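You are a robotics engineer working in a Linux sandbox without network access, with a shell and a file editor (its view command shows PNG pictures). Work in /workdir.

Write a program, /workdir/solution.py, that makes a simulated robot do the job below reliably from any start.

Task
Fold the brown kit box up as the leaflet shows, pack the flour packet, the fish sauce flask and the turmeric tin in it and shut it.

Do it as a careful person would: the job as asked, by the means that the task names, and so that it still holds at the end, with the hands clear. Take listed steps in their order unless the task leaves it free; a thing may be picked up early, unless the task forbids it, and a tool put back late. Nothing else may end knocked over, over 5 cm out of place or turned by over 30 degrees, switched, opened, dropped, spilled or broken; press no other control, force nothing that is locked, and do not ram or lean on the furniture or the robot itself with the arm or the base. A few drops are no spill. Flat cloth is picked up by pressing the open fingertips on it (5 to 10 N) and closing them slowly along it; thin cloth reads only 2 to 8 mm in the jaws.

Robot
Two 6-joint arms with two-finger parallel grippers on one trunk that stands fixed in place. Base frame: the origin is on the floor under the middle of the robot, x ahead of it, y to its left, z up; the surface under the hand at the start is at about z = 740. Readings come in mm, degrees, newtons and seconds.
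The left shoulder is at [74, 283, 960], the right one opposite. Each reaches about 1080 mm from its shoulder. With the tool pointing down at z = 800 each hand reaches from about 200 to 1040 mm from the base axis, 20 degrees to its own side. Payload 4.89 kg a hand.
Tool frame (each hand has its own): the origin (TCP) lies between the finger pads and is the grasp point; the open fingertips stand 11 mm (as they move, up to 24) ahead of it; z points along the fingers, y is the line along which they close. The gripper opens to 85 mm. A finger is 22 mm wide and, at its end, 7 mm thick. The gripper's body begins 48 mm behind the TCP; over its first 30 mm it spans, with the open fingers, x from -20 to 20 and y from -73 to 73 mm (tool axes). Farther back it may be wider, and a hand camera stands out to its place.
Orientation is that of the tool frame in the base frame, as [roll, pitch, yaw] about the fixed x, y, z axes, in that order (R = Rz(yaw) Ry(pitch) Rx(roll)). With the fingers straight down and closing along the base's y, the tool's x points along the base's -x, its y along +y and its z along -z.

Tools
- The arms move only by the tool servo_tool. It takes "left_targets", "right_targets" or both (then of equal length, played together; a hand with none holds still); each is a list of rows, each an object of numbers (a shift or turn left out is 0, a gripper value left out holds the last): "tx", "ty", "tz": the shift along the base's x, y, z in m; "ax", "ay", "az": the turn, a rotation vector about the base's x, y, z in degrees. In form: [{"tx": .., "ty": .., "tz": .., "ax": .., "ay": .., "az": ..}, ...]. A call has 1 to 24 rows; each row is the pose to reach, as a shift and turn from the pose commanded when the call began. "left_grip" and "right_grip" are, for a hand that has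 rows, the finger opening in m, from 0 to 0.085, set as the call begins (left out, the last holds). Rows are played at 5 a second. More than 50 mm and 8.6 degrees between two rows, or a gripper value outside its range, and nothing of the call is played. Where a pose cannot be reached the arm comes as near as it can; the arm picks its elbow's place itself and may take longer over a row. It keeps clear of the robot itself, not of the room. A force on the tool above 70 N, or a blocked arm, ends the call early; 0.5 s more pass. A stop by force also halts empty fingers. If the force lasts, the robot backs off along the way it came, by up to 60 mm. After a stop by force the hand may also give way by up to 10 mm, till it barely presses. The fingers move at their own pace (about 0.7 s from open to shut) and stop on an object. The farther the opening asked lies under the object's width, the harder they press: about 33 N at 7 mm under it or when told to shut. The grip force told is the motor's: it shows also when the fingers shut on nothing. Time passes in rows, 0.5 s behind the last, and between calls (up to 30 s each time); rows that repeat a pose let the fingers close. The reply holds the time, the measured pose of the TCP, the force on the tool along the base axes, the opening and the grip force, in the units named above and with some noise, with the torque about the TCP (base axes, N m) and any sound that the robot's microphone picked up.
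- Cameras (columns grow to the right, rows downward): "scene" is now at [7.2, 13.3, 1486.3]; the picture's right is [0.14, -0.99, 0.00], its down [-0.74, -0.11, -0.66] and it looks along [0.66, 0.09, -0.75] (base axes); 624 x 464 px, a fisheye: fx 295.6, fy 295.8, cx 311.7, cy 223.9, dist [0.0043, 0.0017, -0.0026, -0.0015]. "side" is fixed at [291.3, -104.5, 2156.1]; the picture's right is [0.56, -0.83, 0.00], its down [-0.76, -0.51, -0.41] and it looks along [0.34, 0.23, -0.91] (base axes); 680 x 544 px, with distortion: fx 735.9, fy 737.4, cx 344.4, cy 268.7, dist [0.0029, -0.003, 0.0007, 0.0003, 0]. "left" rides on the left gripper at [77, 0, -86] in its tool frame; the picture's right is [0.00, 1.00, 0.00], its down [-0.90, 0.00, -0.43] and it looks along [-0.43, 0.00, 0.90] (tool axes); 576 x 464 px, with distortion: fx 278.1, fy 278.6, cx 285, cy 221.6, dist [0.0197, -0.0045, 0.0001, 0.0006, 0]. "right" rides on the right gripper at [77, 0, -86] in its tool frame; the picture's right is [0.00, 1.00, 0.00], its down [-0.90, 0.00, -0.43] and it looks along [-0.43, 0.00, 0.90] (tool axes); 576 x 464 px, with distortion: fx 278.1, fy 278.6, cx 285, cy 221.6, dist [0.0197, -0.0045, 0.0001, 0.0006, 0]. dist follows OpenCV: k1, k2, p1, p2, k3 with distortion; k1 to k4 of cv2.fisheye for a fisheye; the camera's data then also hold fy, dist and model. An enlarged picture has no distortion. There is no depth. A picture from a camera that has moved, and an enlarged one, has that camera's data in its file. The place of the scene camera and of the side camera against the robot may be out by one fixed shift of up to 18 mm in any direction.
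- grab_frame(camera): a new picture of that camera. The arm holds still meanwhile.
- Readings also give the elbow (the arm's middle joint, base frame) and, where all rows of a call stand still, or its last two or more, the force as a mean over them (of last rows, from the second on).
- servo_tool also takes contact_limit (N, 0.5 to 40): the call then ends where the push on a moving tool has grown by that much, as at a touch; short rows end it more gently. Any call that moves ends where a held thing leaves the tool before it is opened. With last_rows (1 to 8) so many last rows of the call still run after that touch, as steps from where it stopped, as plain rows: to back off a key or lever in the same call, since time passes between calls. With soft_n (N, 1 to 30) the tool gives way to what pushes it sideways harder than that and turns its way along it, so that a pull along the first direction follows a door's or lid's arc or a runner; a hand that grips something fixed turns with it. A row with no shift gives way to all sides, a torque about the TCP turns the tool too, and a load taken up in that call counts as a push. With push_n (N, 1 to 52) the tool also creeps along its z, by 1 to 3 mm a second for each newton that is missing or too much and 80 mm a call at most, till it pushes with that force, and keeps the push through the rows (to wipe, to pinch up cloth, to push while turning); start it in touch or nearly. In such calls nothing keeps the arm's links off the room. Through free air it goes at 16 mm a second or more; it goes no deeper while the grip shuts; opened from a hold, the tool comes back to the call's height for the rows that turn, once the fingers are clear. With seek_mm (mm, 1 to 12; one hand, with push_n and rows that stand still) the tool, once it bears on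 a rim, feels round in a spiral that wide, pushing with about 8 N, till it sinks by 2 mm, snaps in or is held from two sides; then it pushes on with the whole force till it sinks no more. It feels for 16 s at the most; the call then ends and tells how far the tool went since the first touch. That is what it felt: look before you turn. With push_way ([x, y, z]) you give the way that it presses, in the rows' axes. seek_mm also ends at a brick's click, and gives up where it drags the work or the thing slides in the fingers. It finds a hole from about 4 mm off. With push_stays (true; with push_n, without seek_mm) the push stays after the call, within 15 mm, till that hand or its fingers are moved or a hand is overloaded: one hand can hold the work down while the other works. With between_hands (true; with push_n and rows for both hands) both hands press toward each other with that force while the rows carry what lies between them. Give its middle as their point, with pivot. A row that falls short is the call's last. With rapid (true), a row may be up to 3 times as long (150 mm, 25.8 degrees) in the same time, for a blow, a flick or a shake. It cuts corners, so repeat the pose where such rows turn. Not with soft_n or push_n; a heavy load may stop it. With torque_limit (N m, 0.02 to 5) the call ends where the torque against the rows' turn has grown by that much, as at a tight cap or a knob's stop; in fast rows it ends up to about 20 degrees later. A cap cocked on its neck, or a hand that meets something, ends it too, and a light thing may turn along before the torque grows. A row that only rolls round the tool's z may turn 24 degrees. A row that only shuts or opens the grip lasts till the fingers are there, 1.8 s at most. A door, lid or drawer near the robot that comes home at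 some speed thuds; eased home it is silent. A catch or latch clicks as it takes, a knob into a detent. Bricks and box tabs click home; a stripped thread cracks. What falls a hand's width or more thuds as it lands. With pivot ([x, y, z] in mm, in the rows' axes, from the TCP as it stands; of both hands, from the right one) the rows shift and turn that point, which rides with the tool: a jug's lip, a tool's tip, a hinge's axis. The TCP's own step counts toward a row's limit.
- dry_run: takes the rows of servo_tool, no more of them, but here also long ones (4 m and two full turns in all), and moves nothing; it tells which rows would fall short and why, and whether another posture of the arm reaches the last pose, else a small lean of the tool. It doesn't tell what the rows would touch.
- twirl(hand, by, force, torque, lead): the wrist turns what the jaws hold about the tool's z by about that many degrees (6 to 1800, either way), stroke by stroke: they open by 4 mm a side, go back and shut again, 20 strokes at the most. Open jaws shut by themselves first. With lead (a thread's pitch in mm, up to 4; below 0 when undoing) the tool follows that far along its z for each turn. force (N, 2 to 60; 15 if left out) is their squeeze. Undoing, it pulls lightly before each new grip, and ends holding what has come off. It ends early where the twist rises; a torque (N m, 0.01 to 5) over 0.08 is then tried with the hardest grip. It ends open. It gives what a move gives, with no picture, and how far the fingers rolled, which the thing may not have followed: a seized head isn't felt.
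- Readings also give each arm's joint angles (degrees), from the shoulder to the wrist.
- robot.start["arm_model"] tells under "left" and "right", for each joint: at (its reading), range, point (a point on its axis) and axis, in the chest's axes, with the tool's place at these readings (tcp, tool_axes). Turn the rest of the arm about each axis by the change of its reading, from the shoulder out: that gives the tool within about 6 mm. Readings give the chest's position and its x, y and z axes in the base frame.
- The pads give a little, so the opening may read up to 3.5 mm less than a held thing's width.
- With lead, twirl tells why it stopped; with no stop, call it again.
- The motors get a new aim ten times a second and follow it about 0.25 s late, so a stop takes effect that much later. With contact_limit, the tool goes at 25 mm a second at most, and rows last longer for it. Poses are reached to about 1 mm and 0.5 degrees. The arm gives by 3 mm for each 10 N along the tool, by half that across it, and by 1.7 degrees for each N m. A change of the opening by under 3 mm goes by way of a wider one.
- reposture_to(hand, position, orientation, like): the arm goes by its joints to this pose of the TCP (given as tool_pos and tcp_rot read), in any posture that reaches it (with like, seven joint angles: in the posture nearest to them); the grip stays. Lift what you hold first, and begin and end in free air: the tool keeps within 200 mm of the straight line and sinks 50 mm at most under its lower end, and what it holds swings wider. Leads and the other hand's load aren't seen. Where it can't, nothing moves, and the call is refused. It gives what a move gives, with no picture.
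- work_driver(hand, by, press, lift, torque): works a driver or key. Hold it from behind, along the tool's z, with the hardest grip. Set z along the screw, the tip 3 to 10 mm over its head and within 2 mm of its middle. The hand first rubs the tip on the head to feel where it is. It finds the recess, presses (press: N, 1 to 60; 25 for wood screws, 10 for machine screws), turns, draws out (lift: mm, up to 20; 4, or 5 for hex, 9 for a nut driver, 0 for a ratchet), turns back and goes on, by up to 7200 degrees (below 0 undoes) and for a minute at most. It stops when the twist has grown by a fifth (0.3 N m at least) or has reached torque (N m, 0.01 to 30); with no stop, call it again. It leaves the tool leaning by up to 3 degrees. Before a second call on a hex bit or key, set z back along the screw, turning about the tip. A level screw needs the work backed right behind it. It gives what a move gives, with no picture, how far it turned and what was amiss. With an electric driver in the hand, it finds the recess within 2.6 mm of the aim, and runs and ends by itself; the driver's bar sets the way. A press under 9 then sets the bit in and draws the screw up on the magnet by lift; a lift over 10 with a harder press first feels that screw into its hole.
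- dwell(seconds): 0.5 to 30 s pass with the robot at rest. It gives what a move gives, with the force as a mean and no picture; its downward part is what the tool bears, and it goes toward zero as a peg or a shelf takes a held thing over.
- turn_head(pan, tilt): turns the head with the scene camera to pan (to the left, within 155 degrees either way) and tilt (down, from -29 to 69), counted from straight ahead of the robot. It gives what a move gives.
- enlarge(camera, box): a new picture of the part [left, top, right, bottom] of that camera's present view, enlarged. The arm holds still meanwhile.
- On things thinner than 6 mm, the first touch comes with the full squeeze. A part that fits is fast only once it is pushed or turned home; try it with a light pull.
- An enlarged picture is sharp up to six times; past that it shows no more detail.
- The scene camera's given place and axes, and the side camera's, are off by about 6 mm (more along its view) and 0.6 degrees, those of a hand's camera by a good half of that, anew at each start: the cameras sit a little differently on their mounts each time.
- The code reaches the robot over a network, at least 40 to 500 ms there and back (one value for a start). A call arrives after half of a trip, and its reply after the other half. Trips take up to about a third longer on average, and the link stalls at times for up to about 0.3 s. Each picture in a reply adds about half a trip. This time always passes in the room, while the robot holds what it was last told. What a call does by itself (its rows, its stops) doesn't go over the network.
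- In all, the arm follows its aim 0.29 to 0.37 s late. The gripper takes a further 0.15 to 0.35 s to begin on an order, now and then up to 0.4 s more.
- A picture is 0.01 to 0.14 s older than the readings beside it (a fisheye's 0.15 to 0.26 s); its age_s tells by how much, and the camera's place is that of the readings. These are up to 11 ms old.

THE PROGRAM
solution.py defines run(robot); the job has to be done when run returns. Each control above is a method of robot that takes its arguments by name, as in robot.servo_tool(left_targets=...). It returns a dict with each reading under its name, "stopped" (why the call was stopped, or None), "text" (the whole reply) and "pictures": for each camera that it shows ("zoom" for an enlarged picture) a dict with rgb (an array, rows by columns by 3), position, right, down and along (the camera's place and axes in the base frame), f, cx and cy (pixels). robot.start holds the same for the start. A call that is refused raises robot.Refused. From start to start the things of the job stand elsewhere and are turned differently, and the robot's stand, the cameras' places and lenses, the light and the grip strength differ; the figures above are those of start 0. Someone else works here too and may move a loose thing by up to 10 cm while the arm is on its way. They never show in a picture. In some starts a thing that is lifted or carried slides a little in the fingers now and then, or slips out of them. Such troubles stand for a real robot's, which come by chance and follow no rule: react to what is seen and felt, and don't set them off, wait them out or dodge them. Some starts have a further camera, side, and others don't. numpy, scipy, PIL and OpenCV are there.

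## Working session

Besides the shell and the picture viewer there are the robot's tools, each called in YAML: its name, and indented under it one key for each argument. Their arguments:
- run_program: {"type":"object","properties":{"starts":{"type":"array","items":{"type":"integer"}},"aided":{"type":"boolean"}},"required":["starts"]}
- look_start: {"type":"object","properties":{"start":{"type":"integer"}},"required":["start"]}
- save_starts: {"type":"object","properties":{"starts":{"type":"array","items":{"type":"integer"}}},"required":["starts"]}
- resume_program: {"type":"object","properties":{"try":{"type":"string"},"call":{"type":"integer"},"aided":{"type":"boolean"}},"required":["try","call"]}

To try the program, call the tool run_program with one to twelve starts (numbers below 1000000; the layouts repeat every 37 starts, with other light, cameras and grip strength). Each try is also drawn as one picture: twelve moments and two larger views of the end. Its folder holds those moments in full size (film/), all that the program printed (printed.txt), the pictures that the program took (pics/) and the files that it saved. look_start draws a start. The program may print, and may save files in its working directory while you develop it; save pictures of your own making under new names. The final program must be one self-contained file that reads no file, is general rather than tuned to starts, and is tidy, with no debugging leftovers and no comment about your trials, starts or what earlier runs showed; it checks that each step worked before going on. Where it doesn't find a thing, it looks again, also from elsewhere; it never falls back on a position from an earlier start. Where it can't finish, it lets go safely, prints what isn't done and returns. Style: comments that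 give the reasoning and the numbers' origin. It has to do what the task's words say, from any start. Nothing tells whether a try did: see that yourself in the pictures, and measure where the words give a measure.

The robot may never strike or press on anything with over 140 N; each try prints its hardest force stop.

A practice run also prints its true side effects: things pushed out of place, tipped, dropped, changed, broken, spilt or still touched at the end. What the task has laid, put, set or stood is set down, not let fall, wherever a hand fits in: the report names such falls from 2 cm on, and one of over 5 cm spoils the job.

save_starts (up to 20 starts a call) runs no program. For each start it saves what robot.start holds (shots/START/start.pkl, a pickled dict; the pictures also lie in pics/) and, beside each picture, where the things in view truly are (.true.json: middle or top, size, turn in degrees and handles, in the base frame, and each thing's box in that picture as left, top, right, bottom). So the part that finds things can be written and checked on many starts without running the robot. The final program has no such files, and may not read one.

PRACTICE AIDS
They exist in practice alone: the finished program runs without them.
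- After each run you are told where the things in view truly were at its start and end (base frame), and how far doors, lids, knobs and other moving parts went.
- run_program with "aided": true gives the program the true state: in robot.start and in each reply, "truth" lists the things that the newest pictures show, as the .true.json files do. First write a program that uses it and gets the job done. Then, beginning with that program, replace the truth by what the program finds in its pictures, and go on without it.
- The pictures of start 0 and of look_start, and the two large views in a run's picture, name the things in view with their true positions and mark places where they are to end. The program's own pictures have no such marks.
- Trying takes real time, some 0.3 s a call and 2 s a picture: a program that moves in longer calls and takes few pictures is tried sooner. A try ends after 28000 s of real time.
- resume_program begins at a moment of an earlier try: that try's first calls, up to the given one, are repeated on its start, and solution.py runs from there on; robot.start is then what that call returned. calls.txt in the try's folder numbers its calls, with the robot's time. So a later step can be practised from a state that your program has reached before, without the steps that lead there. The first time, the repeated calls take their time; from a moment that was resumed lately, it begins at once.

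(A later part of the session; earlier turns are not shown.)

run_program:
  starts: [18]
  aided: true

```text
start 18: the program ran to its end; ended at 852 s after 335 calls; force stops 0; side effects: none; picture: runs/040_start18/film.png
truly, at the start (base frame, mm): brown kit box middle [781.0, 13.0, 741.0], turned 34.0 degrees; flour packet middle [653.0, 352.0, 748.0], turned -94.0 degrees; brown kit box inside top [779.0, 16.0, 743.0], turned 34.0 degrees; fish sauce flask middle [697.0, -293.0, 748.0], turned 180.0 degrees; turmeric tin middle [688.0, -389.0, 748.0], turned 36.0 degrees; brown kit box tuck flap middle [629.0, 239.0, 741.0], turned to -0.0 degrees (shut 90.0, open 0.0); brown kit box lid middle [678.0, 166.0, 741.0], turned to -0.0 degrees (shut 90.0, open 0.0); brown kit box right lid wing middle [769.0, 227.0, 741.0], turned to 0.0 degrees (shut 90.0, open 0.0); brown kit box left lid wing middle [588.0, 104.0, 741.0], turned to 0.0 degrees (shut 90.0, open 0.0); brown kit box back wall middle [729.0, 90.0, 741.0], turned to -0.0 degrees (shut 90.0, open 0.0); brown kit box right back ear middle [825.0, 154.0, 741.0], turned to 0.0 degrees (shut 90.0, open 0.0); brown kit box left back ear middle [634.0, 25.0, 741.0], turned to 0.0 degrees (shut 90.0, open 0.0); brown kit box right outer wall middle [889.0, 86.0, 741.0], turned to -0.0 degrees (shut 90.0, open 0.0); brown kit box right wall top middle [922.0, 108.0, 741.0], turned to 0.0 degrees (shut 90.0, open 0.0); brown kit box left outer wall middle [674.0, -60.0, 741.0], turned to -0.0 degrees (shut 90.0, open 0.0); brown kit box left inner wall middle [608.0, -104.0, 741.0], turned to 0.0 degrees (shut 90.0, open 0.0)
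truly, at the end (base frame, mm): brown kit box middle [637.0, 80.0, 741.0], turned -91.0 degrees; flour packet middle [644.0, 112.0, 751.0], turned 178.0 degrees; brown kit box inside top [641.0, 80.0, 743.0], turned -91.0 degrees; fish sauce flask middle [638.0, 44.0, 751.0], turned 178.0 degrees; turmeric tin middle [636.0, 105.0, 768.0], turned 37.0 degrees; brown kit box left wall top middle [639.0, 170.0, 814.0], turned to 91.4 degrees (shut 90.0, open 0.0); brown kit box left front ear middle [607.0, 171.0, 777.0], turned to 89.5 degrees (shut 90.0, open 0.0)
truly, parts that move: brown kit box tuck flap turns from 90 (shut) to 0 (open) degrees: -0 at the start, -0 to 119.8 on the way, 88.2 at the end; brown kit box lid turns from 90 (shut) to 0 (open) degrees: -0 at the start, -10.9 to 91.4 on the way, 91.4 at the end; brown kit box right lid wing turns from 90 (shut) to 0 (open) degrees: 0 at the start, 0 to 169 on the way, 89.2 at the end; brown kit box left lid wing turns from 90 (shut) to 0 (open) degrees: 0 at the start, -3.1 to 172 on the way, 90.2 at the end; brown kit box back wall turns from 90 (shut) to 0 (open) degrees: -0 at the start, -0.7 to 132.2 on the way, 91 at the end; brown kit box right back ear turns from 90 (shut) to 0 (open) degrees: 0 at the start, 0 to 148.9 on the way, 89.5 at the end; brown kit box left back ear turns from 90 (shut) to 0 (open) degrees: 0 at the start, 0 to 153.7 on the way, 89.5 at the end; brown kit box right outer wall turns from 90 (shut) to 0 (open) degrees: -0 at the start, -0.1 to 90.3 on the way, 89.6 at the end
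The box is folded, packed and shut.
```

```bash
cd /workdir && ./brief
```

```text
/workdir/runs/040_start18
 survey x782.6 y12.6 yaw33.9 err[1.6 -0.4 -0.1] edge 550.0 0.2 scene[-0.8 11.3 3.3 0.4 -0.4 -0.4 0.2] left[-1.5 2.2 -8. 0.3 -0.3 -0.2 0.3] right[-0.8 -1. -4.8 0. 0. -0.1 
== survey call 14 t30 real28 
 plan [765.9 37.4 33.9] [695.3 80. -90.2] [655.3 79.9 -90.2] {'flour packet'}
 good@19 left flour packet [654.5 348.] 86 err[1.5 -4.] 0
 track@30 place_blank n379 a0.97 x782.5 y12.6 yaw34.0 err[1.5 -0.4 -0.] 
 plan [765.7 37.5 34.] [695.3 80. -90.2] [655.3 79.9 -90.2] 
34 t80 drag l [-220.6 634.3 5.1] F[-1.1 -4.6 10.6] w0.0 r [70.6 830.2 5.1] F[3.2 -0.3 9.4] w0.2 
36 t86 drag l [-273.2 774.7 5.] F[0.2 -4.8 10.2] w0.0 r [73.6 725.2 5.1] F[0. 3.8 10.] w0.2 
37 t88 drag l [-265.5 812.4 5.] F[-1.6 -4.1 9.8] w0.0 r [64.8 698.2 5.2] F[1.9 2.7 8.6] w0.2 
 track@41 place_blank n333 a0.02 x742.3 y13.6 yaw-0.9 err[1.3 -0.4 0.1] 
 plan [742.8 43.6 -0.9] [735.3 30. -45.6] [655.3 79.9 -90.2] 
45 t109 drag l [-188.7 644.8 5.1] F[-0.9 -1.1 10.3] w0.0 r [91.3 852.9 5.1] F[0.4 -2.8 9.2] w0.2 
47 t116 drag l [-205.5 749.6 5.1] F[-0.2 -3.4 9.8] w0.0 r [143.5 756.6 5.2] F[-1.1 2.2 5.9] w0.2 
48 t119 drag l [-200.3 788.6 5.] F[-0. -3.3 7.5] w0.0 r [134.7 689.1 5.3] F[0.8 3.3 7.6] w0.2 
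 track@52 place_blank n378 a0.02 x720.5 y4.9 yaw-41.6 err[1.5 -0.1 -0.6] 
 plan [740.4 27.3 -41.6] [697.9 53.6 -65.9] [655.3 79.9 -90.2] 
58 t146 drag l [-201.5 805.1 5.2] F[-1.8 -1.3 8.2] w0.0 r [91.5 615. 5.3] F[2.2 3.9 10.7] w0.2 
59 t148 drag l [-193.3 810.5 5.] F[-3.9 -1.6 10.1] w0.0 r [72.7 582.5 4.4] F[1.5 -0.1 5.1] w0.2 
 track@63 place_blank n376 a0.06 x677.4 y27.5 yaw-65.1 err[1.4 -0.5 -0.1] 
 plan [704.6 40.1 -65.1] [680. 60. -77.7] [655.3 79.9 -90.2] 
67 t170 drag l [-185.1 591.6 5.2] F[-3.2 -3.6 8.6] w0.0 r [187.2 763. 4.9] F[1. -1.7 9.4] w0.2 
69 t176 drag l [-246.2 620.5 5.] F[2.4 -2.4 9.7] w0.0 r [160.4 646.8 5.1] F[1.8 4.4 8.8] w0.2 
70 t178 drag l [-253.5 626.9 5.] F[4.4 -5.1 12.7] w0.0 r [153.5 626.6 5.1] F[0.3 4.9 10.3] w0.2 
 track@73 place_blank n344 a0.85 x634.7 y63.3 yaw-84.2 err[0.7 0.3 -0.2] 
 plan [664.5 66.3 -84.2] [659.9 73.1 -87.2] [655.3 79.9 -90.2] 
77 t198 drag l [-203.1 614.1 5.2] F[-1.2 -4.5 10.3] w0.0 r [204.4 654.5 5.] F[1.5 -2.1 9.7] w0.2 
79 t201 drag l [-218.9 626.4 5.1] F[4.3 -1.3 9.7] w0.0 r [188.8 626.2 5.] F[1.8 3.2 9.] w0.2 
 track@82 place_blank n343 a0.84 x630.0 y75.1 yaw-88.7 err[1. 0.1 0.3] 
 plan [660. 75.8 -88.7] [657.7 77.8 -89.4] [655.3 79.9 -90.2] 
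86 t220 drag l [-205.6 625.8 5.] F[-0.2 -1.6 11.2] w0.0 r [204.7 635.6 5.2] F[0.1 0.9 10.2] w0.2 
88 t224 drag l [-209. 627.3 5.1] F[5.6 -0.1 14.] w0.0 r [200.9 625.1 5.2] F[2.4 2.5 8.] w0.2 
 track@91 place_blank n338 a0.83 x626.9 y78.1 yaw-89.8 err[0.9 0.1 0.2] 
 plan [656.9 78.3 -89.8] [656.1 78.1 -90.] [655.3 78. -90.2] 
== place_blank call 93 t229 real361 
104 t268 raise_back_wall r [50. 22.8 45.5] F[0.6 9.5 5.] w0.2 
 track@109 fold_back_wall n257 a0.67 x624.5 y82.8 yaw-88.9 err[1.5 -0.2 0.1] back=72.8(72.2)
== fold_back_wall call 109 t283 real430 b=72.2
121 t315 raise_front_wall r [49.1 -13.5 37.5] F[-2.4 -7.4 4.2] w0.2 
 track@126 fold_front_wall n349 a0.80 x627.7 y81.6 yaw-88.1 err[0.7 -0.4 -0.1] front=84.1(84.9) back=68.4(67.8)
== fold_front_wall call 126 t346 real511 b=67.8 f=84.9 lfe=-5.8 rfe=-5.8
 track@131 hold_front_wall n294 x625.5 y81.1 yaw-88.4 err[0.5 -0.9 -0.4] front=89.3(90.4)
 track@141 fold_ear_pair n316 x626.2 y81.3 yaw-88.2 err[0.2 -0.7 -0.2] right back ear=78.5(78.3) right front ear=86.0(86.6) back=63.6(62.7)
 track@145 fold_ears n371 a0.84 x626.3 y81.2 yaw-88.2 err[0.3 -0.8 -0.2] front=84.4(85.3) back=63.7(62.7)
 track@151 hold_front_wall n286 x626.8 y80.6 yaw-88.4 err[0.8 -0.4 -0.4] front=89.2(90.1)
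 track@162 fold_ear_pair n295 x627.6 y80.3 yaw-88.8 err[0.6 -0.7 0.2] left back ear=79.5(79.8) left front ear=86.0(87.9) back=62.7(61.6)
== fold_ears call 162 t455 real707 b=61.6 f=90.1 lfe=87.9 lbe=79.8 rfe=86.5 rbe=78.2
 track@167 get_under_side_flap n285 x627.8 y79.2 yaw-88.6 err[0.8 -0.8 0.4] left outer=13.9(14.1)
 track@174 fold_left_wall n528 a0.85 x628.0 y79.1 yaw-88.5 err[1. -0.9 0.5] front=84.1(85.5) back=63.6(62.2) left outer=36.5(37.1) left top=1.9(1.3) left inner=1.8(1.3)
 track@180 hold_back_wall_upright n248 x630.4 y78.2 yaw-89.6 err[0.4 -0.8 0.4] back=88.2(88.1) left outer=33.1(33.5)
193 t536 roll_wall l [-90.1 5.2 7.7] F[-2.4 -0.1 15.2] w17.9 
== fold_left_wall call 193 t536 real835 b=91.1 f=85.3 l=-2.2 lfe=90.0 lbe=90.0 lo=90.3 li=86.0 lt=94.3 lw=-3.1 rfe=86.3 rbe=89.5
 track@198 fold_right_wall n246 x631.1 y78.0 yaw-89.5 err[1.1 -1. 0.5] front=84.4(85.5) back=90.7(91.0)
 track@203 get_under_side_flap n189 x650.7 y80.3 yaw-89.3 err[0.7 -0.7 0.7] right outer=12.0(12.5)
213 t576 roll_wall r [87.4 3.7 20.4] F[-8.8 -0.5 2.] w26.2 
216 t585 push<roll_wall r [90.8 5.2 7.] F[4.9 -6.6 48.] w9.7 heard: click, click
217 t586 roll_wall r [90.4 5. 7.3] F[1.2 -1.7 17.2] w17.9 
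218 t590 grip r [90.1 4.9 7.4] F[3. -3. 18.6] w19.9 
 track@222 fold_right_wall n214 a0.75 x650.2 y79.4 yaw-90.0 err[0.2 -0.6 -0.] lid=-4.4(-0.9)
== fold_right_wall call 222 t598 real929 b=87.2 f=85.6 lfe=89.5 lbe=89.5 lo=89.6 li=87.2 lt=92.2 rfe=89.5 rbe=89.5 ro=89.6 ri=86.4 rt=93.0
 good@224 right fish sauce flask [697. -292.5] 180 err[0. 0.5] 0
 track@231 pack n214 a0.74 x650.2 y79.4 yaw-90.1 err[0.2 -0.6 -0.1] 
 packed fish sauce flask [34.4 4.8 11.] yaw 180.0 tilt 0
== pack call 238 t631 real962 
 good@240 left flour packet [660. 478.5] 86 err[2. -4.5] 0
 track@247 pack n219 a0.74 x650.3 y79.4 yaw-90.1 err[0.3 -0.6 -0.1] 
 packed flour packet [-32.6 8.7 11.] yaw 180.0 tilt 0
== pack call 254 t665 real994 
 good@256 right turmeric tin [689.5 -389.5] 0 err[1.5 -0.5] -0
 track@265 pack n214 a0.73 x650.5 y79.6 yaw-90.0 err[0.5 -0.4 -0.] 
 good@269 right turmeric tin [680.5 -364.] 0 err[2.5 0.] -0
 track@276 pack n220 a0.74 x650.5 y79.4 yaw-90.1 err[0.5 -0.6 -0.1] 
 packed turmeric tin [-24.6 -1.5 28.] yaw 39.0 tilt 0
== pack call 283 t719 real1047 
 track@284 fold_lid_flaps n217 a0.72 x650.4 y79.5 yaw-90.1 err[0.4 -0.5 -0.1] lid=-4.4(-0.9)
 track@288 fold_lid_flaps n174 x649.5 y79.6 yaw-90.2 err[0.5 -0.4 -0.2] 
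 track@292 fold_flap n237 x648.9 y79.8 yaw-90.4 err[0.9 -0.2 -0.4] tuck=58.0(57.1) lid=-1.7(2.4)
 track@298 fold_flap n252 x649.1 y79.1 yaw-90.2 err[0.1 -0.9 -0.2] right wing=90.0(90.2) lid=-1.8(2.5)
 track@305 hold_front_wall n210 x648.8 y79.3 yaw-90.5 err[-0.2 -0.7 -0.5] front=89.7(89.6)
 track@313 fold_flap n207 x649.1 y79.1 yaw-90.4 err[0.1 0.1 -0.4] left wing=90.7(132.2) lid=-1.4(-1.7)
== fold_lid_flaps call 315 t803 real1213 b=89.9 f=90.3 t=56.5 lfe=89.5 lbe=89.5 lo=89.6 li=87.9 lt=91.6 lw=90.3 rfe=89.5 rbe=89.5 ro=89.6 ri=86.9 rt=92.6 rw=84.7
 track@316 shut_lid n231 a0.67 x649.1 y78.9 yaw-90.3 err[0.1 -0.1 -0.3] lid=-1.3(-1.3) tuck=56.1(56.5)
327 t834 close_lid<shut_lid r [-0.3 -45.1 71.1] F[1.9 1.7 7.7] w78.4 
 track@333 lid_is_shut<shut_lid n363 a0.86 x637.5 y79.4 yaw-91.2 err[0.5 -0.6 -0.2] 
== shut_lid call 335 t851 real1278 b=91.0 f=89.3 l=91.4 t=88.2 lfe=89.5 lbe=89.5 lo=89.6 li=88.0 lt=91.4 lw=90.2 rfe=89.5 rbe=89.5 ro=89.6 ri=87.1 rt=92.4 rw=89.2
```

```bash
cd /workdir && ls && wc -l src/*.py && cat build
```

```text
L
__pycache__
brief
build
exp
last
mk
pics
rep
runs
shots
solution.py
src
start0
tools
xp
  187 src/a_geometry.py
  313 src/b_vision.py
  214 src/c_arms.py
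  326 src/d_place.py
   78 src/dev.py
  439 src/e_job.py
 1557 total
#!/bin/sh
# ./build            -> final solution.py ;  ./build dev [STEP] -> with logging, stopping after STEP
cd /workdir; cat src/[a-e]_*.py > solution.py
if [ "$1" = dev ]; then echo "STOP='$2'" >> solution.py; cat src/dev.py >> solution.py; fi
python3 -m py_compile solution.py; wc -l solution.py
```

```bash
cd /workdir && cat src/e_job.py
```

```text
# ------------------------------------------------------------------------------------ folding

INSIDE = lean(FRONT, -Y, 14)        # for work inside the box: it keeps the wrist off the open lid
BACK_CREASE = vec(0, WALL_Y, MID)
LID_CREASE = vec(0, 56, HEIGHT)
# Where each thing goes: its X, the height it rests on, and a tilt that keeps the gripper's links
# (33 mm wider than the thing on each side) off the side wall. The floor, 171 by 110 mm, leaves no
# room for fingers beside a third thing, so the tin goes on the flour.
PACKING = {"fish sauce flask": (34, 3, 9), "flour packet": (-33, 3, 11), "turmeric tin": (-25, 20, 3)}


def on_flap(crease, way, toward, angle, distance, rotation):
    """The pose that bears on a flap, this far from its crease, when it is folded by an angle.

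    Unfolded, the flap points along way; folded by 90 degrees it points along toward.
    """
    along, push = way * cos(angle) + toward * sin(angle), toward * cos(angle) - way * sin(angle)
    return against(crease + along * distance - push * MID, push, rotation)


def on_side_flap(hand, angle, y):
    """Under the tip of a side flap, which lifts all its three panels as one."""
    out = X * SIDE[hand]
    rotation = mix(lean(FRONT, out, 38), INSIDE, (angle - 50) / 45)
    return on_flap(out * OUTER_X + (0, y, MID), out, Z, angle, 136, rotation)


def astride(lid, tuck):
    """Pose and opening of a hand over the ridge of lid and tuck, its pads 45 mm down each slope."""
    half = 90 - tuck / 2
    tilt, ridge = rot(X, lid - half), LID_CREASE + rot(X, lid) @ Z * (TUCK_Y - LID_Y)
    return (ridge - tilt @ Z * 45 * cos(half), tilt @ facing(X)), min(90 * sin(half) - 1, 85)


class Job(Workplace):
    """The steps of the leaflet."""

    def rest(self, hand):
        """A pose beside the box from which the hand hides little of it."""
        return vec(260 * SIDE[hand], -70, 160), INSIDE

    def check_card(self, hand, what):
        """Shut on card the fingers read about 3 mm, on nothing 0."""
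        if self.width(hand) < 1.2:
            raise Trouble(f"the fingers missed the {what}")

    def fold_back_wall(self):
        for _ in range(3):
            self.raise_back_wall()
            self.track({"back": 70})
            if self.state["back"] > 50:
                return
            self.stand_clear(*HANDS)
            self.place_blank()
        raise Trouble("the back wall does not stay up")

    def raise_back_wall(self):
        """No finger gets under card that lies flat, so the blank is tipped over the table's edge."""
        low, high = from_side("right", 60), rot(Z, 32) @ from_side("right", 52)

        def on_back(angle, distance):
            return on_flap(BACK_CREASE + 50 * X, Y, Z, angle, distance, mix(low, high, (angle - 20) / 60))

        self.move("right", ((170, 272, 120), low), (130, 272, 20), grip=0)
        point, rotation = against(vec(20, -115, 12), -Z, lean(FRONT, -Y, 15))
        self.move("left", (point + 60 * Z, rotation), point, grip=67)
        self.shift("left", -19 * Z, step=3)         # tips it by 7 degrees: the tuck rises 40 mm
        self.move("right", (110, 272, 14), (45, 272, 14), step=15)
        self.shift("left", 25 * Z, step=4)
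        self.press_card("left", (20, -30), lean(FRONT, -Y, 30), 30)

        # Up by the tuck, then on by the wall itself, which leaves the lid's crease unbent.
        self.move("right", *[on_back(angle, 215) for angle in range(10, 101, 10)], on_back(102, 55), step=25)
        self.move("right", *[on_back(angle, 55) for angle in range(105, 141, 5)], step=8)
        self.robot.dwell(seconds=5)
        self.move("right", *[(on_back(angle, 55)[0], high) for angle in range(130, 59, -10)],
                  (190, 130, 70), step=12)
        self.lift_off("left", 40)
        self.move("right", (270, 0, 130), other=[(-150, -90, 130)])

    def fold_front_wall(self):
        """It must stand at over 80 degrees, or its ears wedge the side walls."""
        for seconds in (22, 30, 30):
            self.raise_front_wall(seconds)
            self.track({"front": 83, "back": 69})
            if self.state["front"] > 81:
                return
        if self.state["front"] < 78:
            raise Trouble("the front wall does not stay up")

    def raise_front_wall(self, seconds):
        # With the table near the robot, a wrist that leans far would meet the robot's body.
        low = lean(FRONT, -Y, np.interp(self.state["x"], (460, 530), (25, 36)))
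        high = lean(lean(FRONT, -Y, 30), X, 30)

        def on_front(angle, distance=56):
            return on_flap(vec(50, -WALL_Y, MID), -Y, Z, angle, distance, mix(low, high, (angle - 50) / 50))

        self.move("left", (-15, -30, 110))
        self.press_card("left", (-15, 24), lean(FRONT, Y, 8), 34)
        self.move("right", ((170, -165, 80), low), (50, -160, 20), grip=0)
        self.move("right", on_front(-22, 100), on_front(-25, 66),
                  *[on_front(angle, np.interp(angle, (0, 60), (62, 56))) for angle in range(-10, 131, 10)],
                  step=12)
        # The crease takes 4 N. Near 140 degrees the ears meet the side flaps and the force climbs.
        for angle in range(139, 150, 2):
            self.move("right", on_front(angle), step=5, hold=2)
            if np.linalg.norm(self.force("right")) > 8:
                break
        self.robot.dwell(seconds=seconds)           # a crease takes its set in some 20 s
        self.move("right", *[on_front(angle) for angle in range(130, 59, -10)], (70, -110, 110), step=12)
        self.lift_off("left", 110)
        self.move("right", self.rest("right"))

    def hold_front_wall(self, hand, x=40):
        """Pinch the front wall upright and press the box down by it."""
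        rotation, point = from_above(hand, 25), vec(x * SIDE[hand], -58, 44)
        self.move(hand, (point - 80 * rotation[:, 2] - 8 * Y, rotation), grip=60)
        self.move(hand, point - 10 * rotation[:, 2] - 8 * Y, step=25)
        self.move(hand, point, grip=0, hold=5)
        self.check_card(hand, "front wall")
        self.push(hand, 12)
        self.track({"front": 90}, held=True)

    def release_front_wall(self, hand):
        """Let it lean back gently: a jolt would take it further than its crease does."""
        self.shift(hand, 2 * Z, grip=24, hold=5)
        self.shift(hand, -8 * Y, grip=50, step=4, hold=2)
        self.withdraw(hand, 70, (260 * SIDE[hand], -80, 130))

    def fold_ears(self):
        """The right ones first, so that the right hand ends up holding the box for the left wall."""
        self.hold_front_wall("left")
        self.fold_ear_pair("right")
        self.release_front_wall("left")
        self.track({"front": 83, "back": 66})
        self.hold_front_wall("right")
        self.fold_ear_pair("left")

    def fold_ear_pair(self, hand):
        ears = {f"{hand} back ear": 78, f"{hand} front ear": 86}
        todo = list(ears)
        for _ in range(2):
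            for ear in todo:
                self.sweep_ear(hand, 1 if "back" in ear else -1)
            self.move(hand, (260 * SIDE[hand], -40, 130))
            self.track({**ears, "back": 65}, held=True)
            todo = [ear for ear in ears if self.state[ear] < 55]
            if not todo:
                return
        raise Trouble(f"the {todo[0]} does not stay in")

    def sweep_ear(self, hand, end):
        """Sweep the ear at the back (end 1) or front (-1) round to 168 degrees; half of it stays."""
        s = SIDE[hand]
        first, last = rot(Z, 6 * s * end) @ from_side(hand, 60), rot(Z, -25 * s * end) @ from_side(hand, 50)

        def on_ear(angle):
            # The fingers stay just over the card, where a leaning wall's ear is still in its place.
            rotation, distance = mix(first, last, (angle - 40) / 110), np.interp(angle, (-45, 0, 30, 100), (56, 42, 40, 30))
            point = on_flap(vec(EAR_X * s, WALL_Y * end, 0), X * s, -Y * end, angle, distance, rotation)[0]
            return vec(*point[:2], 6.5 - (TIP @ rotation[2]).min()), rotation

        point, rotation = on_ear(-45)
        self.move(hand, (point + (95 * s, 0, 50), rotation), grip=0)
        self.move(hand, point + (50 * s, 0, 8), point, step=25)
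        self.move(hand, *map(on_ear, (*range(-30, 160, 15), 168)), step=10, hold=1)
        self.move(hand, *map(on_ear, range(153, 55, -15)), on_ear(60)[0] + (70 * s, 0, 25), step=14)

    def fold_left_wall(self):
        held = self.pose("right", felt=True)
        self.get_under_side_flap("left", -10, held, about(vec(90, -56, 0), rot(Y, 7) @ rot(X, 8), held, 17 * Z))
        # Bent up once, the flap stays on the finger while the right hand changes its hold.
        self.move("left", *[on_side_flap("left", angle, -10) for angle in (*range(20, 91, 10), *range(80, 29, -10))], step=22)
        self.release_front_wall("right")
        self.track({"front": 83, "back": 64, "left outer": 39, "left top": 1, "left inner": 1}, hands=["right"])
        self.hold_back_wall_upright()
        self.move("left", *[on_side_flap("left", angle, 8) for angle in range(30, 91, 10)], step=20, hold=1)
        self.roll_wall("left")

    def fold_right_wall(self):
        self.move("left", ((-90.5, 4, 45), INSIDE))
        self.grip("left", 0)
        self.check_card("left", "left wall")
        self.grip("right", 40)
        self.withdraw("right", 80, (230, -60, 150))
        self.track({"front": 84, "back": 89}, held=True)
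        # While it is lifted the box also goes 20 mm back from the table's edge.
        held = self.pose("left", felt=True)
        self.state["x"], self.state["y"], _ = self.origin + self.axes @ (20 * Y)
        self.set_frame(self.state["x"], self.state["y"], self.state["yaw"])
        self.get_under_side_flap("right", 8, held, about(vec(-95, 0, 0), rot(Y, -6), held, 6 * Z))
        self.move("right", *[on_side_flap("right", angle, 8) for angle in range(20, 91, 10)], step=20, hold=1)
        self.roll_wall("right")
        for hand in ("right", "left"):
            self.grip(hand, 20)
            self.withdraw(hand, 80, self.rest(hand))
        self.state.update({"front": 90.0, "back": 90.0})
        self.track({"lid": 0})

    def get_under_side_flap(self, hand, y, held, tipped):
        """The other hand tips the box, so that the flap leaves the table, and sets it down again."""
        s = SIDE[hand]
        for _ in range(3):
            self.move(hand, ((290 * s, y, 100), lean(FRONT, X * s, 38)), (275 * s, y, 12),
                      other=[tipped], grip=0, step=30)
            self.move(hand, (228 * s, y, 12), step=15)
            self.move(hand, on_side_flap(hand, 15, y), other=[(held[0] + 2.5 * Z, held[1])], step=8)
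            self.push(OTHER[hand], 12)
            self.state.update({f"{hand} top": 8.0, f"{hand} inner": 8.0})
            self.track({f"{hand} outer": 13}, held=True)
            if self.state[f"{hand} outer"] > 4:
                return
        raise Trouble(f"the finger does not get under the {hand} side flap")

    def hold_back_wall_upright(self):
        """Hold the box by the right back ear, and turn the back wall upright by it.

        A side wall rolled over a leaning ear jams on it and locks the wall at that angle.
        """
        back = self.state["back"]
        point, rotation = about(BACK_CREASE, rot(X, back - 83.5), (vec(91, 24, 38), lean(FRONT, -Y, 19)))
        self.move("right", (point - 70 * rotation[:, 2], rotation), grip=44)
        self.move("right", point - 3 * rotation[:, 2], step=25)
        self.move("right", point, grip=0, hold=5)
        self.check_card("right", "right back ear")
        self.push("right", 8)
        held, aim = self.pose("right", felt=True), self.pose("right")
        self.push("right", 10, *[about(BACK_CREASE, rot(X, turn), held, aim[0] - held[0])
                                 for turn in np.linspace(0, 88 - back, 6)[1:]], hold=4)
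        self.state["right back ear"] = 89.0
        self.track({"back": 88, "left outer": 34}, held=True)

    def roll_wall(self, hand):
        """Roll the upright side flap over the ears and push its tabs into the floor's slots."""
        s = SIDE[hand]

        def at(x, z, opening=0):
            """The pose that has the inner finger's pad at x, or the hand's middle if no opening is given."""
            return vec((x + opening / 2) * s, 4, z), INSIDE

        # The inner finger takes the flap over and down, round the wall's top (x 90, z 77), while
        # the outer one comes down behind the wall. Then both squeeze the double wall together.
        self.clicked = False
        self.move(hand, at(108, 134, 76), grip=76, hold=3)
        self.move(hand, *[at(91 + 58 * cos(a) + 8 * sin(a), 77 + 58 * sin(a) - 2 * cos(a), 76)
                          for a in range(100, 161, 10)], step=12)
        self.move(hand, at(36, 80, 76), at(40, 38, 76), step=10)
        self.move(hand, *4 * [at(78, 27)], at(85, 23), grip=46, step=6)
        self.move(hand, *4 * [at(85, 20)], at(90.5, 19), grip=24, step=6)
        self.move(hand, at(90.5, 19), grip=12, hold=4)
        self.move(hand, at(90.5, 19), grip=7, hold=3)
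        # Gripped loosely, the wall lets the fingers slide down till the palm bears on its top.
        for _ in range(2):
            self.push(hand, 48, hold=14, stays=False)
            if self.clicked and self.force(hand)[2] > 42:
                break
        self.shift(hand, 15 * Z, grip=18, step=5)
        if not self.clicked:
            self.press_wall_top(hand)
        if not self.clicked:
            raise Trouble(f"the {hand} wall's tabs do not click home")
        self.state.update({f"{hand} {panel}": 90.0 for panel in ("front ear", "back ear", "outer", "top", "inner")})

    def press_wall_top(self, hand):
        """Press on the inner edge of a double wall's top, and come back down astride the wall."""
        s = SIDE[hand]
        self.move(hand, ((90 * s, 4, 90), INSIDE), step=20)
        self.move(hand, (88.5 * s, 0, 84), grip=0, hold=3)
        self.move(hand, (88.5 * s, 0, 70), step=2, contact_limit=5)
        self.push(hand, 40, hold=18, stays=False)
        self.move(hand, (90.5 * s, 4, 92), step=10)
        self.grip(hand, 30)
        self.move(hand, (90.5 * s, 4, 45), step=10)

    def pack(self, name):
        x, floor, tilt = PACKING[name]
        tilted, width = rot(Y, -tilt * np.sign(x)), GOODS[name][1]
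        for _ in range(4):
            hand, (grasp, rotation) = self.fetch(name)
            point, up = vec(x, 4, floor + grasp[2] + width / 2 * sin(tilt)), tilted @ Z
            self.move(hand, ((260 * SIDE[hand], -15, 60), INSIDE), (245 * SIDE[hand], -15, 115), step=30)
            if self.holds(hand, name):
                self.track()
                self.move(hand, (point + 105 * up, tilted @ INSIDE), step=30)
                if self.move(hand, point + 10 * up, step=5, contact_limit=6):
                    raise Trouble(f"the {name} meets something on its way into the box")
                packed = self.set_down(hand, name, point)
                self.shift(hand, 110 * up, step=30)
                self.move(hand, self.rest(hand))
                if packed:
                    return
            self.carrier = None
            self.stand_clear(*HANDS)
            self.track()
            self.find_goods([name])
            if (np.abs(self.local(*self.goods[name][0])[:2]) < (OUTER_X, WALL_Y)).all():
                return                              # it has slipped into the box
        raise Trouble(f"the {name} keeps slipping out of the fingers")

    def fold_lid_flaps(self):
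        """The tuck and the right wing with the lid held, the left wing with the front wall held."""
        self.track({"lid": 0})
        point, rotation = vec(-62, 59, 139), from_side("left", 50)
        self.move("left", (point - 110 * rotation[:, 2] - 20 * X, rotation), grip=50)
        self.move("left", point - 5 * rotation[:, 2], step=25)
        self.move("left", point, grip=0, hold=5)
        self.check_card("left", "lid")
        self.track(held=True)
        self.fold_flap("tuck", 56, 30, self.bend_tuck)
        self.fold_flap("right wing", 90, 70, lambda: self.bend_wing("right"))
        self.move("right", ((200, -90, 150), from_above("right", 25)))
        self.hold_front_wall("right", x=12)
        self.grip("left", 50)
        self.withdraw("left", 110)
        self.fold_flap("left wing", 90, 70, lambda: self.bend_wing("left"))
        self.grip("right", 30)
        self.withdraw("right", 70, (200, -90, 170))

    def fold_flap(self, panel, expected, least, bend):
        for _ in range(2):
            bend()
            self.track({panel: expected, "lid": 0}, held=True)
            if self.state[panel] > least:
                return
        raise Trouble(f"the {panel} does not stay folded")

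    def bend_tuck(self):
        """To 112 degrees only. The spring it keeps presses it on the front wall and holds the lid."""
        def on_tuck(angle):
            return on_flap(vec(48, 60, 185), Z, -Y, angle, 48, from_side("right", 55))

        point, rotation = on_tuck(-25)
        self.move("right", (point + 140 * X, rotation), point, grip=0)
        self.move("right", *map(on_tuck, (*range(-10, 100, 15), 112)), step=12, hold=2)
        self.move("right", *map(on_tuck, range(97, 30, -15)), on_tuck(35)[0] + 130 * X, step=16)

    def bend_wing(self, hand):
        """Hook the wing round with one finger, then pinch it flat on the lid: it comes back to 90."""
        def front_finger(x, y):
            return vec(x * SIDE[hand], 59 + y + 38, 138), from_side(hand, 70)

        hook = ((124, 24), (122, 0), (112, -24), (98, -40), (86, -46), (68, -45), (50, -40))
        self.move(hand, front_finger(200, 28), grip=76)
        self.move(hand, *[front_finger(x, y) for x, y in hook], step=12)
        self.move(hand, (40 * SIDE[hand], 55, 135), grip=11, hold=5)
        self.move(hand, front_finger(50, -40), grip=76, hold=3)
        self.move(hand, *[front_finger(x, -46) for x in (68, 200)], step=16)

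    def shut_lid(self):
        self.track({"lid": 0, "tuck": 55})
        for _ in range(3):
            self.close_lid()
            if self.lid_is_shut():
                self.stand_clear(*HANDS)
                return
            self.track({"lid": 55, "tuck": 50}, hands=["right"])
        raise Trouble("the lid does not stay shut")

    def lid_is_shut(self):
        """A lid whose tuck is outside springs up again. That shows from the side, not from the head."""
        self.move("right", ((120, 0, 250), from_above("right", 15)), grip=85, hold=10)
        self.state.update({"lid": 91.0, "tuck": 88.0})
        self.track(hands=["right"])
        view, grid = self.photo("right"), Grid(self.origin, 400, 2)
        shut = grid.draw(silhouette(self.state, view.mount(self.state)[0]))
        stray = is_card(view.colours(self.state, grid.at(0))) & grow(shut, 20) & ~grow(shut, 4)
        return shrink(stray & (self.behind(grid.points) > 5), 1).sum() * grid.cell ** 2 < 300

    def close_lid(self):
        """Clamp the tuck in past square, so that it passes inside the front wall, and press home."""
        stop, rotation = against(vec(-8, 58.5, 32), -Y, rot(Z, -42) @ from_side("left", 55))
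        behind = [stop + offset for offset in ((-170, 10, 70), (-100, 18, 10), (-40, 18, 0), (0, 14, 0))]
        self.move("left", (behind[0], rotation), *behind[1:], grip=0, step=35)
        self.move("left", stop, step=7)             # so that the box can't slide away from the lid

        if self.state["lid"] < 20:
            # The front finger comes down on the tuck and folds it, the back one follows the lid.
            pose, opening = astride(33, 104)
            self.move("right", ((150, 0, 270), facing(X)), (0, 51, 250), grip=opening)
            self.move("right", (0, 49, 215), (0, 39, 185), (0, 20, 163), (0, 5, 146), pose, step=10)
        else:
            (point, rotation), opening = astride(self.state["lid"], 55)
            self.move("right", (point + 90 * Z, rotation), grip=opening)
            self.move("right", point, step=10)
            for lid, tuck in ((48, 70), (41, 88), (33, 104)):
                self.move("right", astride(lid, tuck)[0], grip=astride(lid, tuck)[1], step=5, hold=1)
        pose, opening = astride(33, 118)
        self.move("right", pose, grip=opening, hold=4)
        self.move("right", *[astride(lid, 118)[0] for lid in (38, 43, 48, 52, 56, 60, 62)], step=5)

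        # The tuck's tip is in now. The hand rights itself about its back finger, which stays on
        # the lid, takes the front finger away over the wall, and pushes the lid down.
        def back_finger(lid, tilt, width):
            return (LID_CREASE + rot(X, lid) @ Z * 65 - rot(X, tilt) @ Y * width / 2, rot(X, tilt) @ facing(X))

        self.move("right", *[back_finger(lid, tilt, opening) for lid, tilt in ((63, 22), (64, 14), (66, 7), (67, 0))], step=8)
        self.move("right", *2 * [back_finger(67, 0, 54)], back_finger(68, 0, 76), grip=76, step=30)
        self.move("right", *[back_finger(lid, 0, 76) for lid in (72, 76, 80, 84, 87)], step=4)
        self.move("right", back_finger(97, 0, 76), step=2, contact_limit=8)
        self.shift("right", 25 * Z, step=4)
        self.shift("right", 100 * Z)
        self.move("left", *behind[::-1], step=25)

    def let_go(self):
        """Set down what is carried, open the fingers and back away."""
        for hand in sorted(HANDS, key=lambda hand: hand != self.carrier):
            try:
                if hand == self.carrier:
                    self.move(hand, self.pose(hand)[0] * (1, 1, 0), step=3, contact_limit=3)
                self.grip(hand, min(self.width(hand) + 20, 85))
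                self.withdraw(hand, 70)
                self.move(hand, self.pose(hand)[0] * (1, 1, 0) + 300 * Z, step=25)
            except (Trouble, self.robot.Refused) as trouble:
                print(f"The {hand} hand could not back away: {trouble}")


def run(robot):
    job = Job(robot)
    steps = [("find the box", job.survey),
             ("lay it at the table's edge", job.place_blank),
             ("fold the back wall", job.fold_back_wall),
             ("fold the front wall", job.fold_front_wall),
             ("fold the ears", job.fold_ears),
             ("fold the left wall", job.fold_left_wall),
             ("fold the right wall", job.fold_right_wall),
             *[(f"pack the {name}", lambda name=name: job.pack(name)) for name in PACKING],
             ("fold the tuck and the wings", job.fold_lid_flaps),
             ("shut the lid", job.shut_lid)]
    for index, (_, step) in enumerate(steps):
        try:
            step()
        except (Trouble, robot.Refused) as trouble:
            job.let_go()
            print(f"Stopped: {trouble}. Not done: {', '.join(name for name, _ in steps[index:])}.")
            return
    print("The box is folded, packed and shut.")
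```

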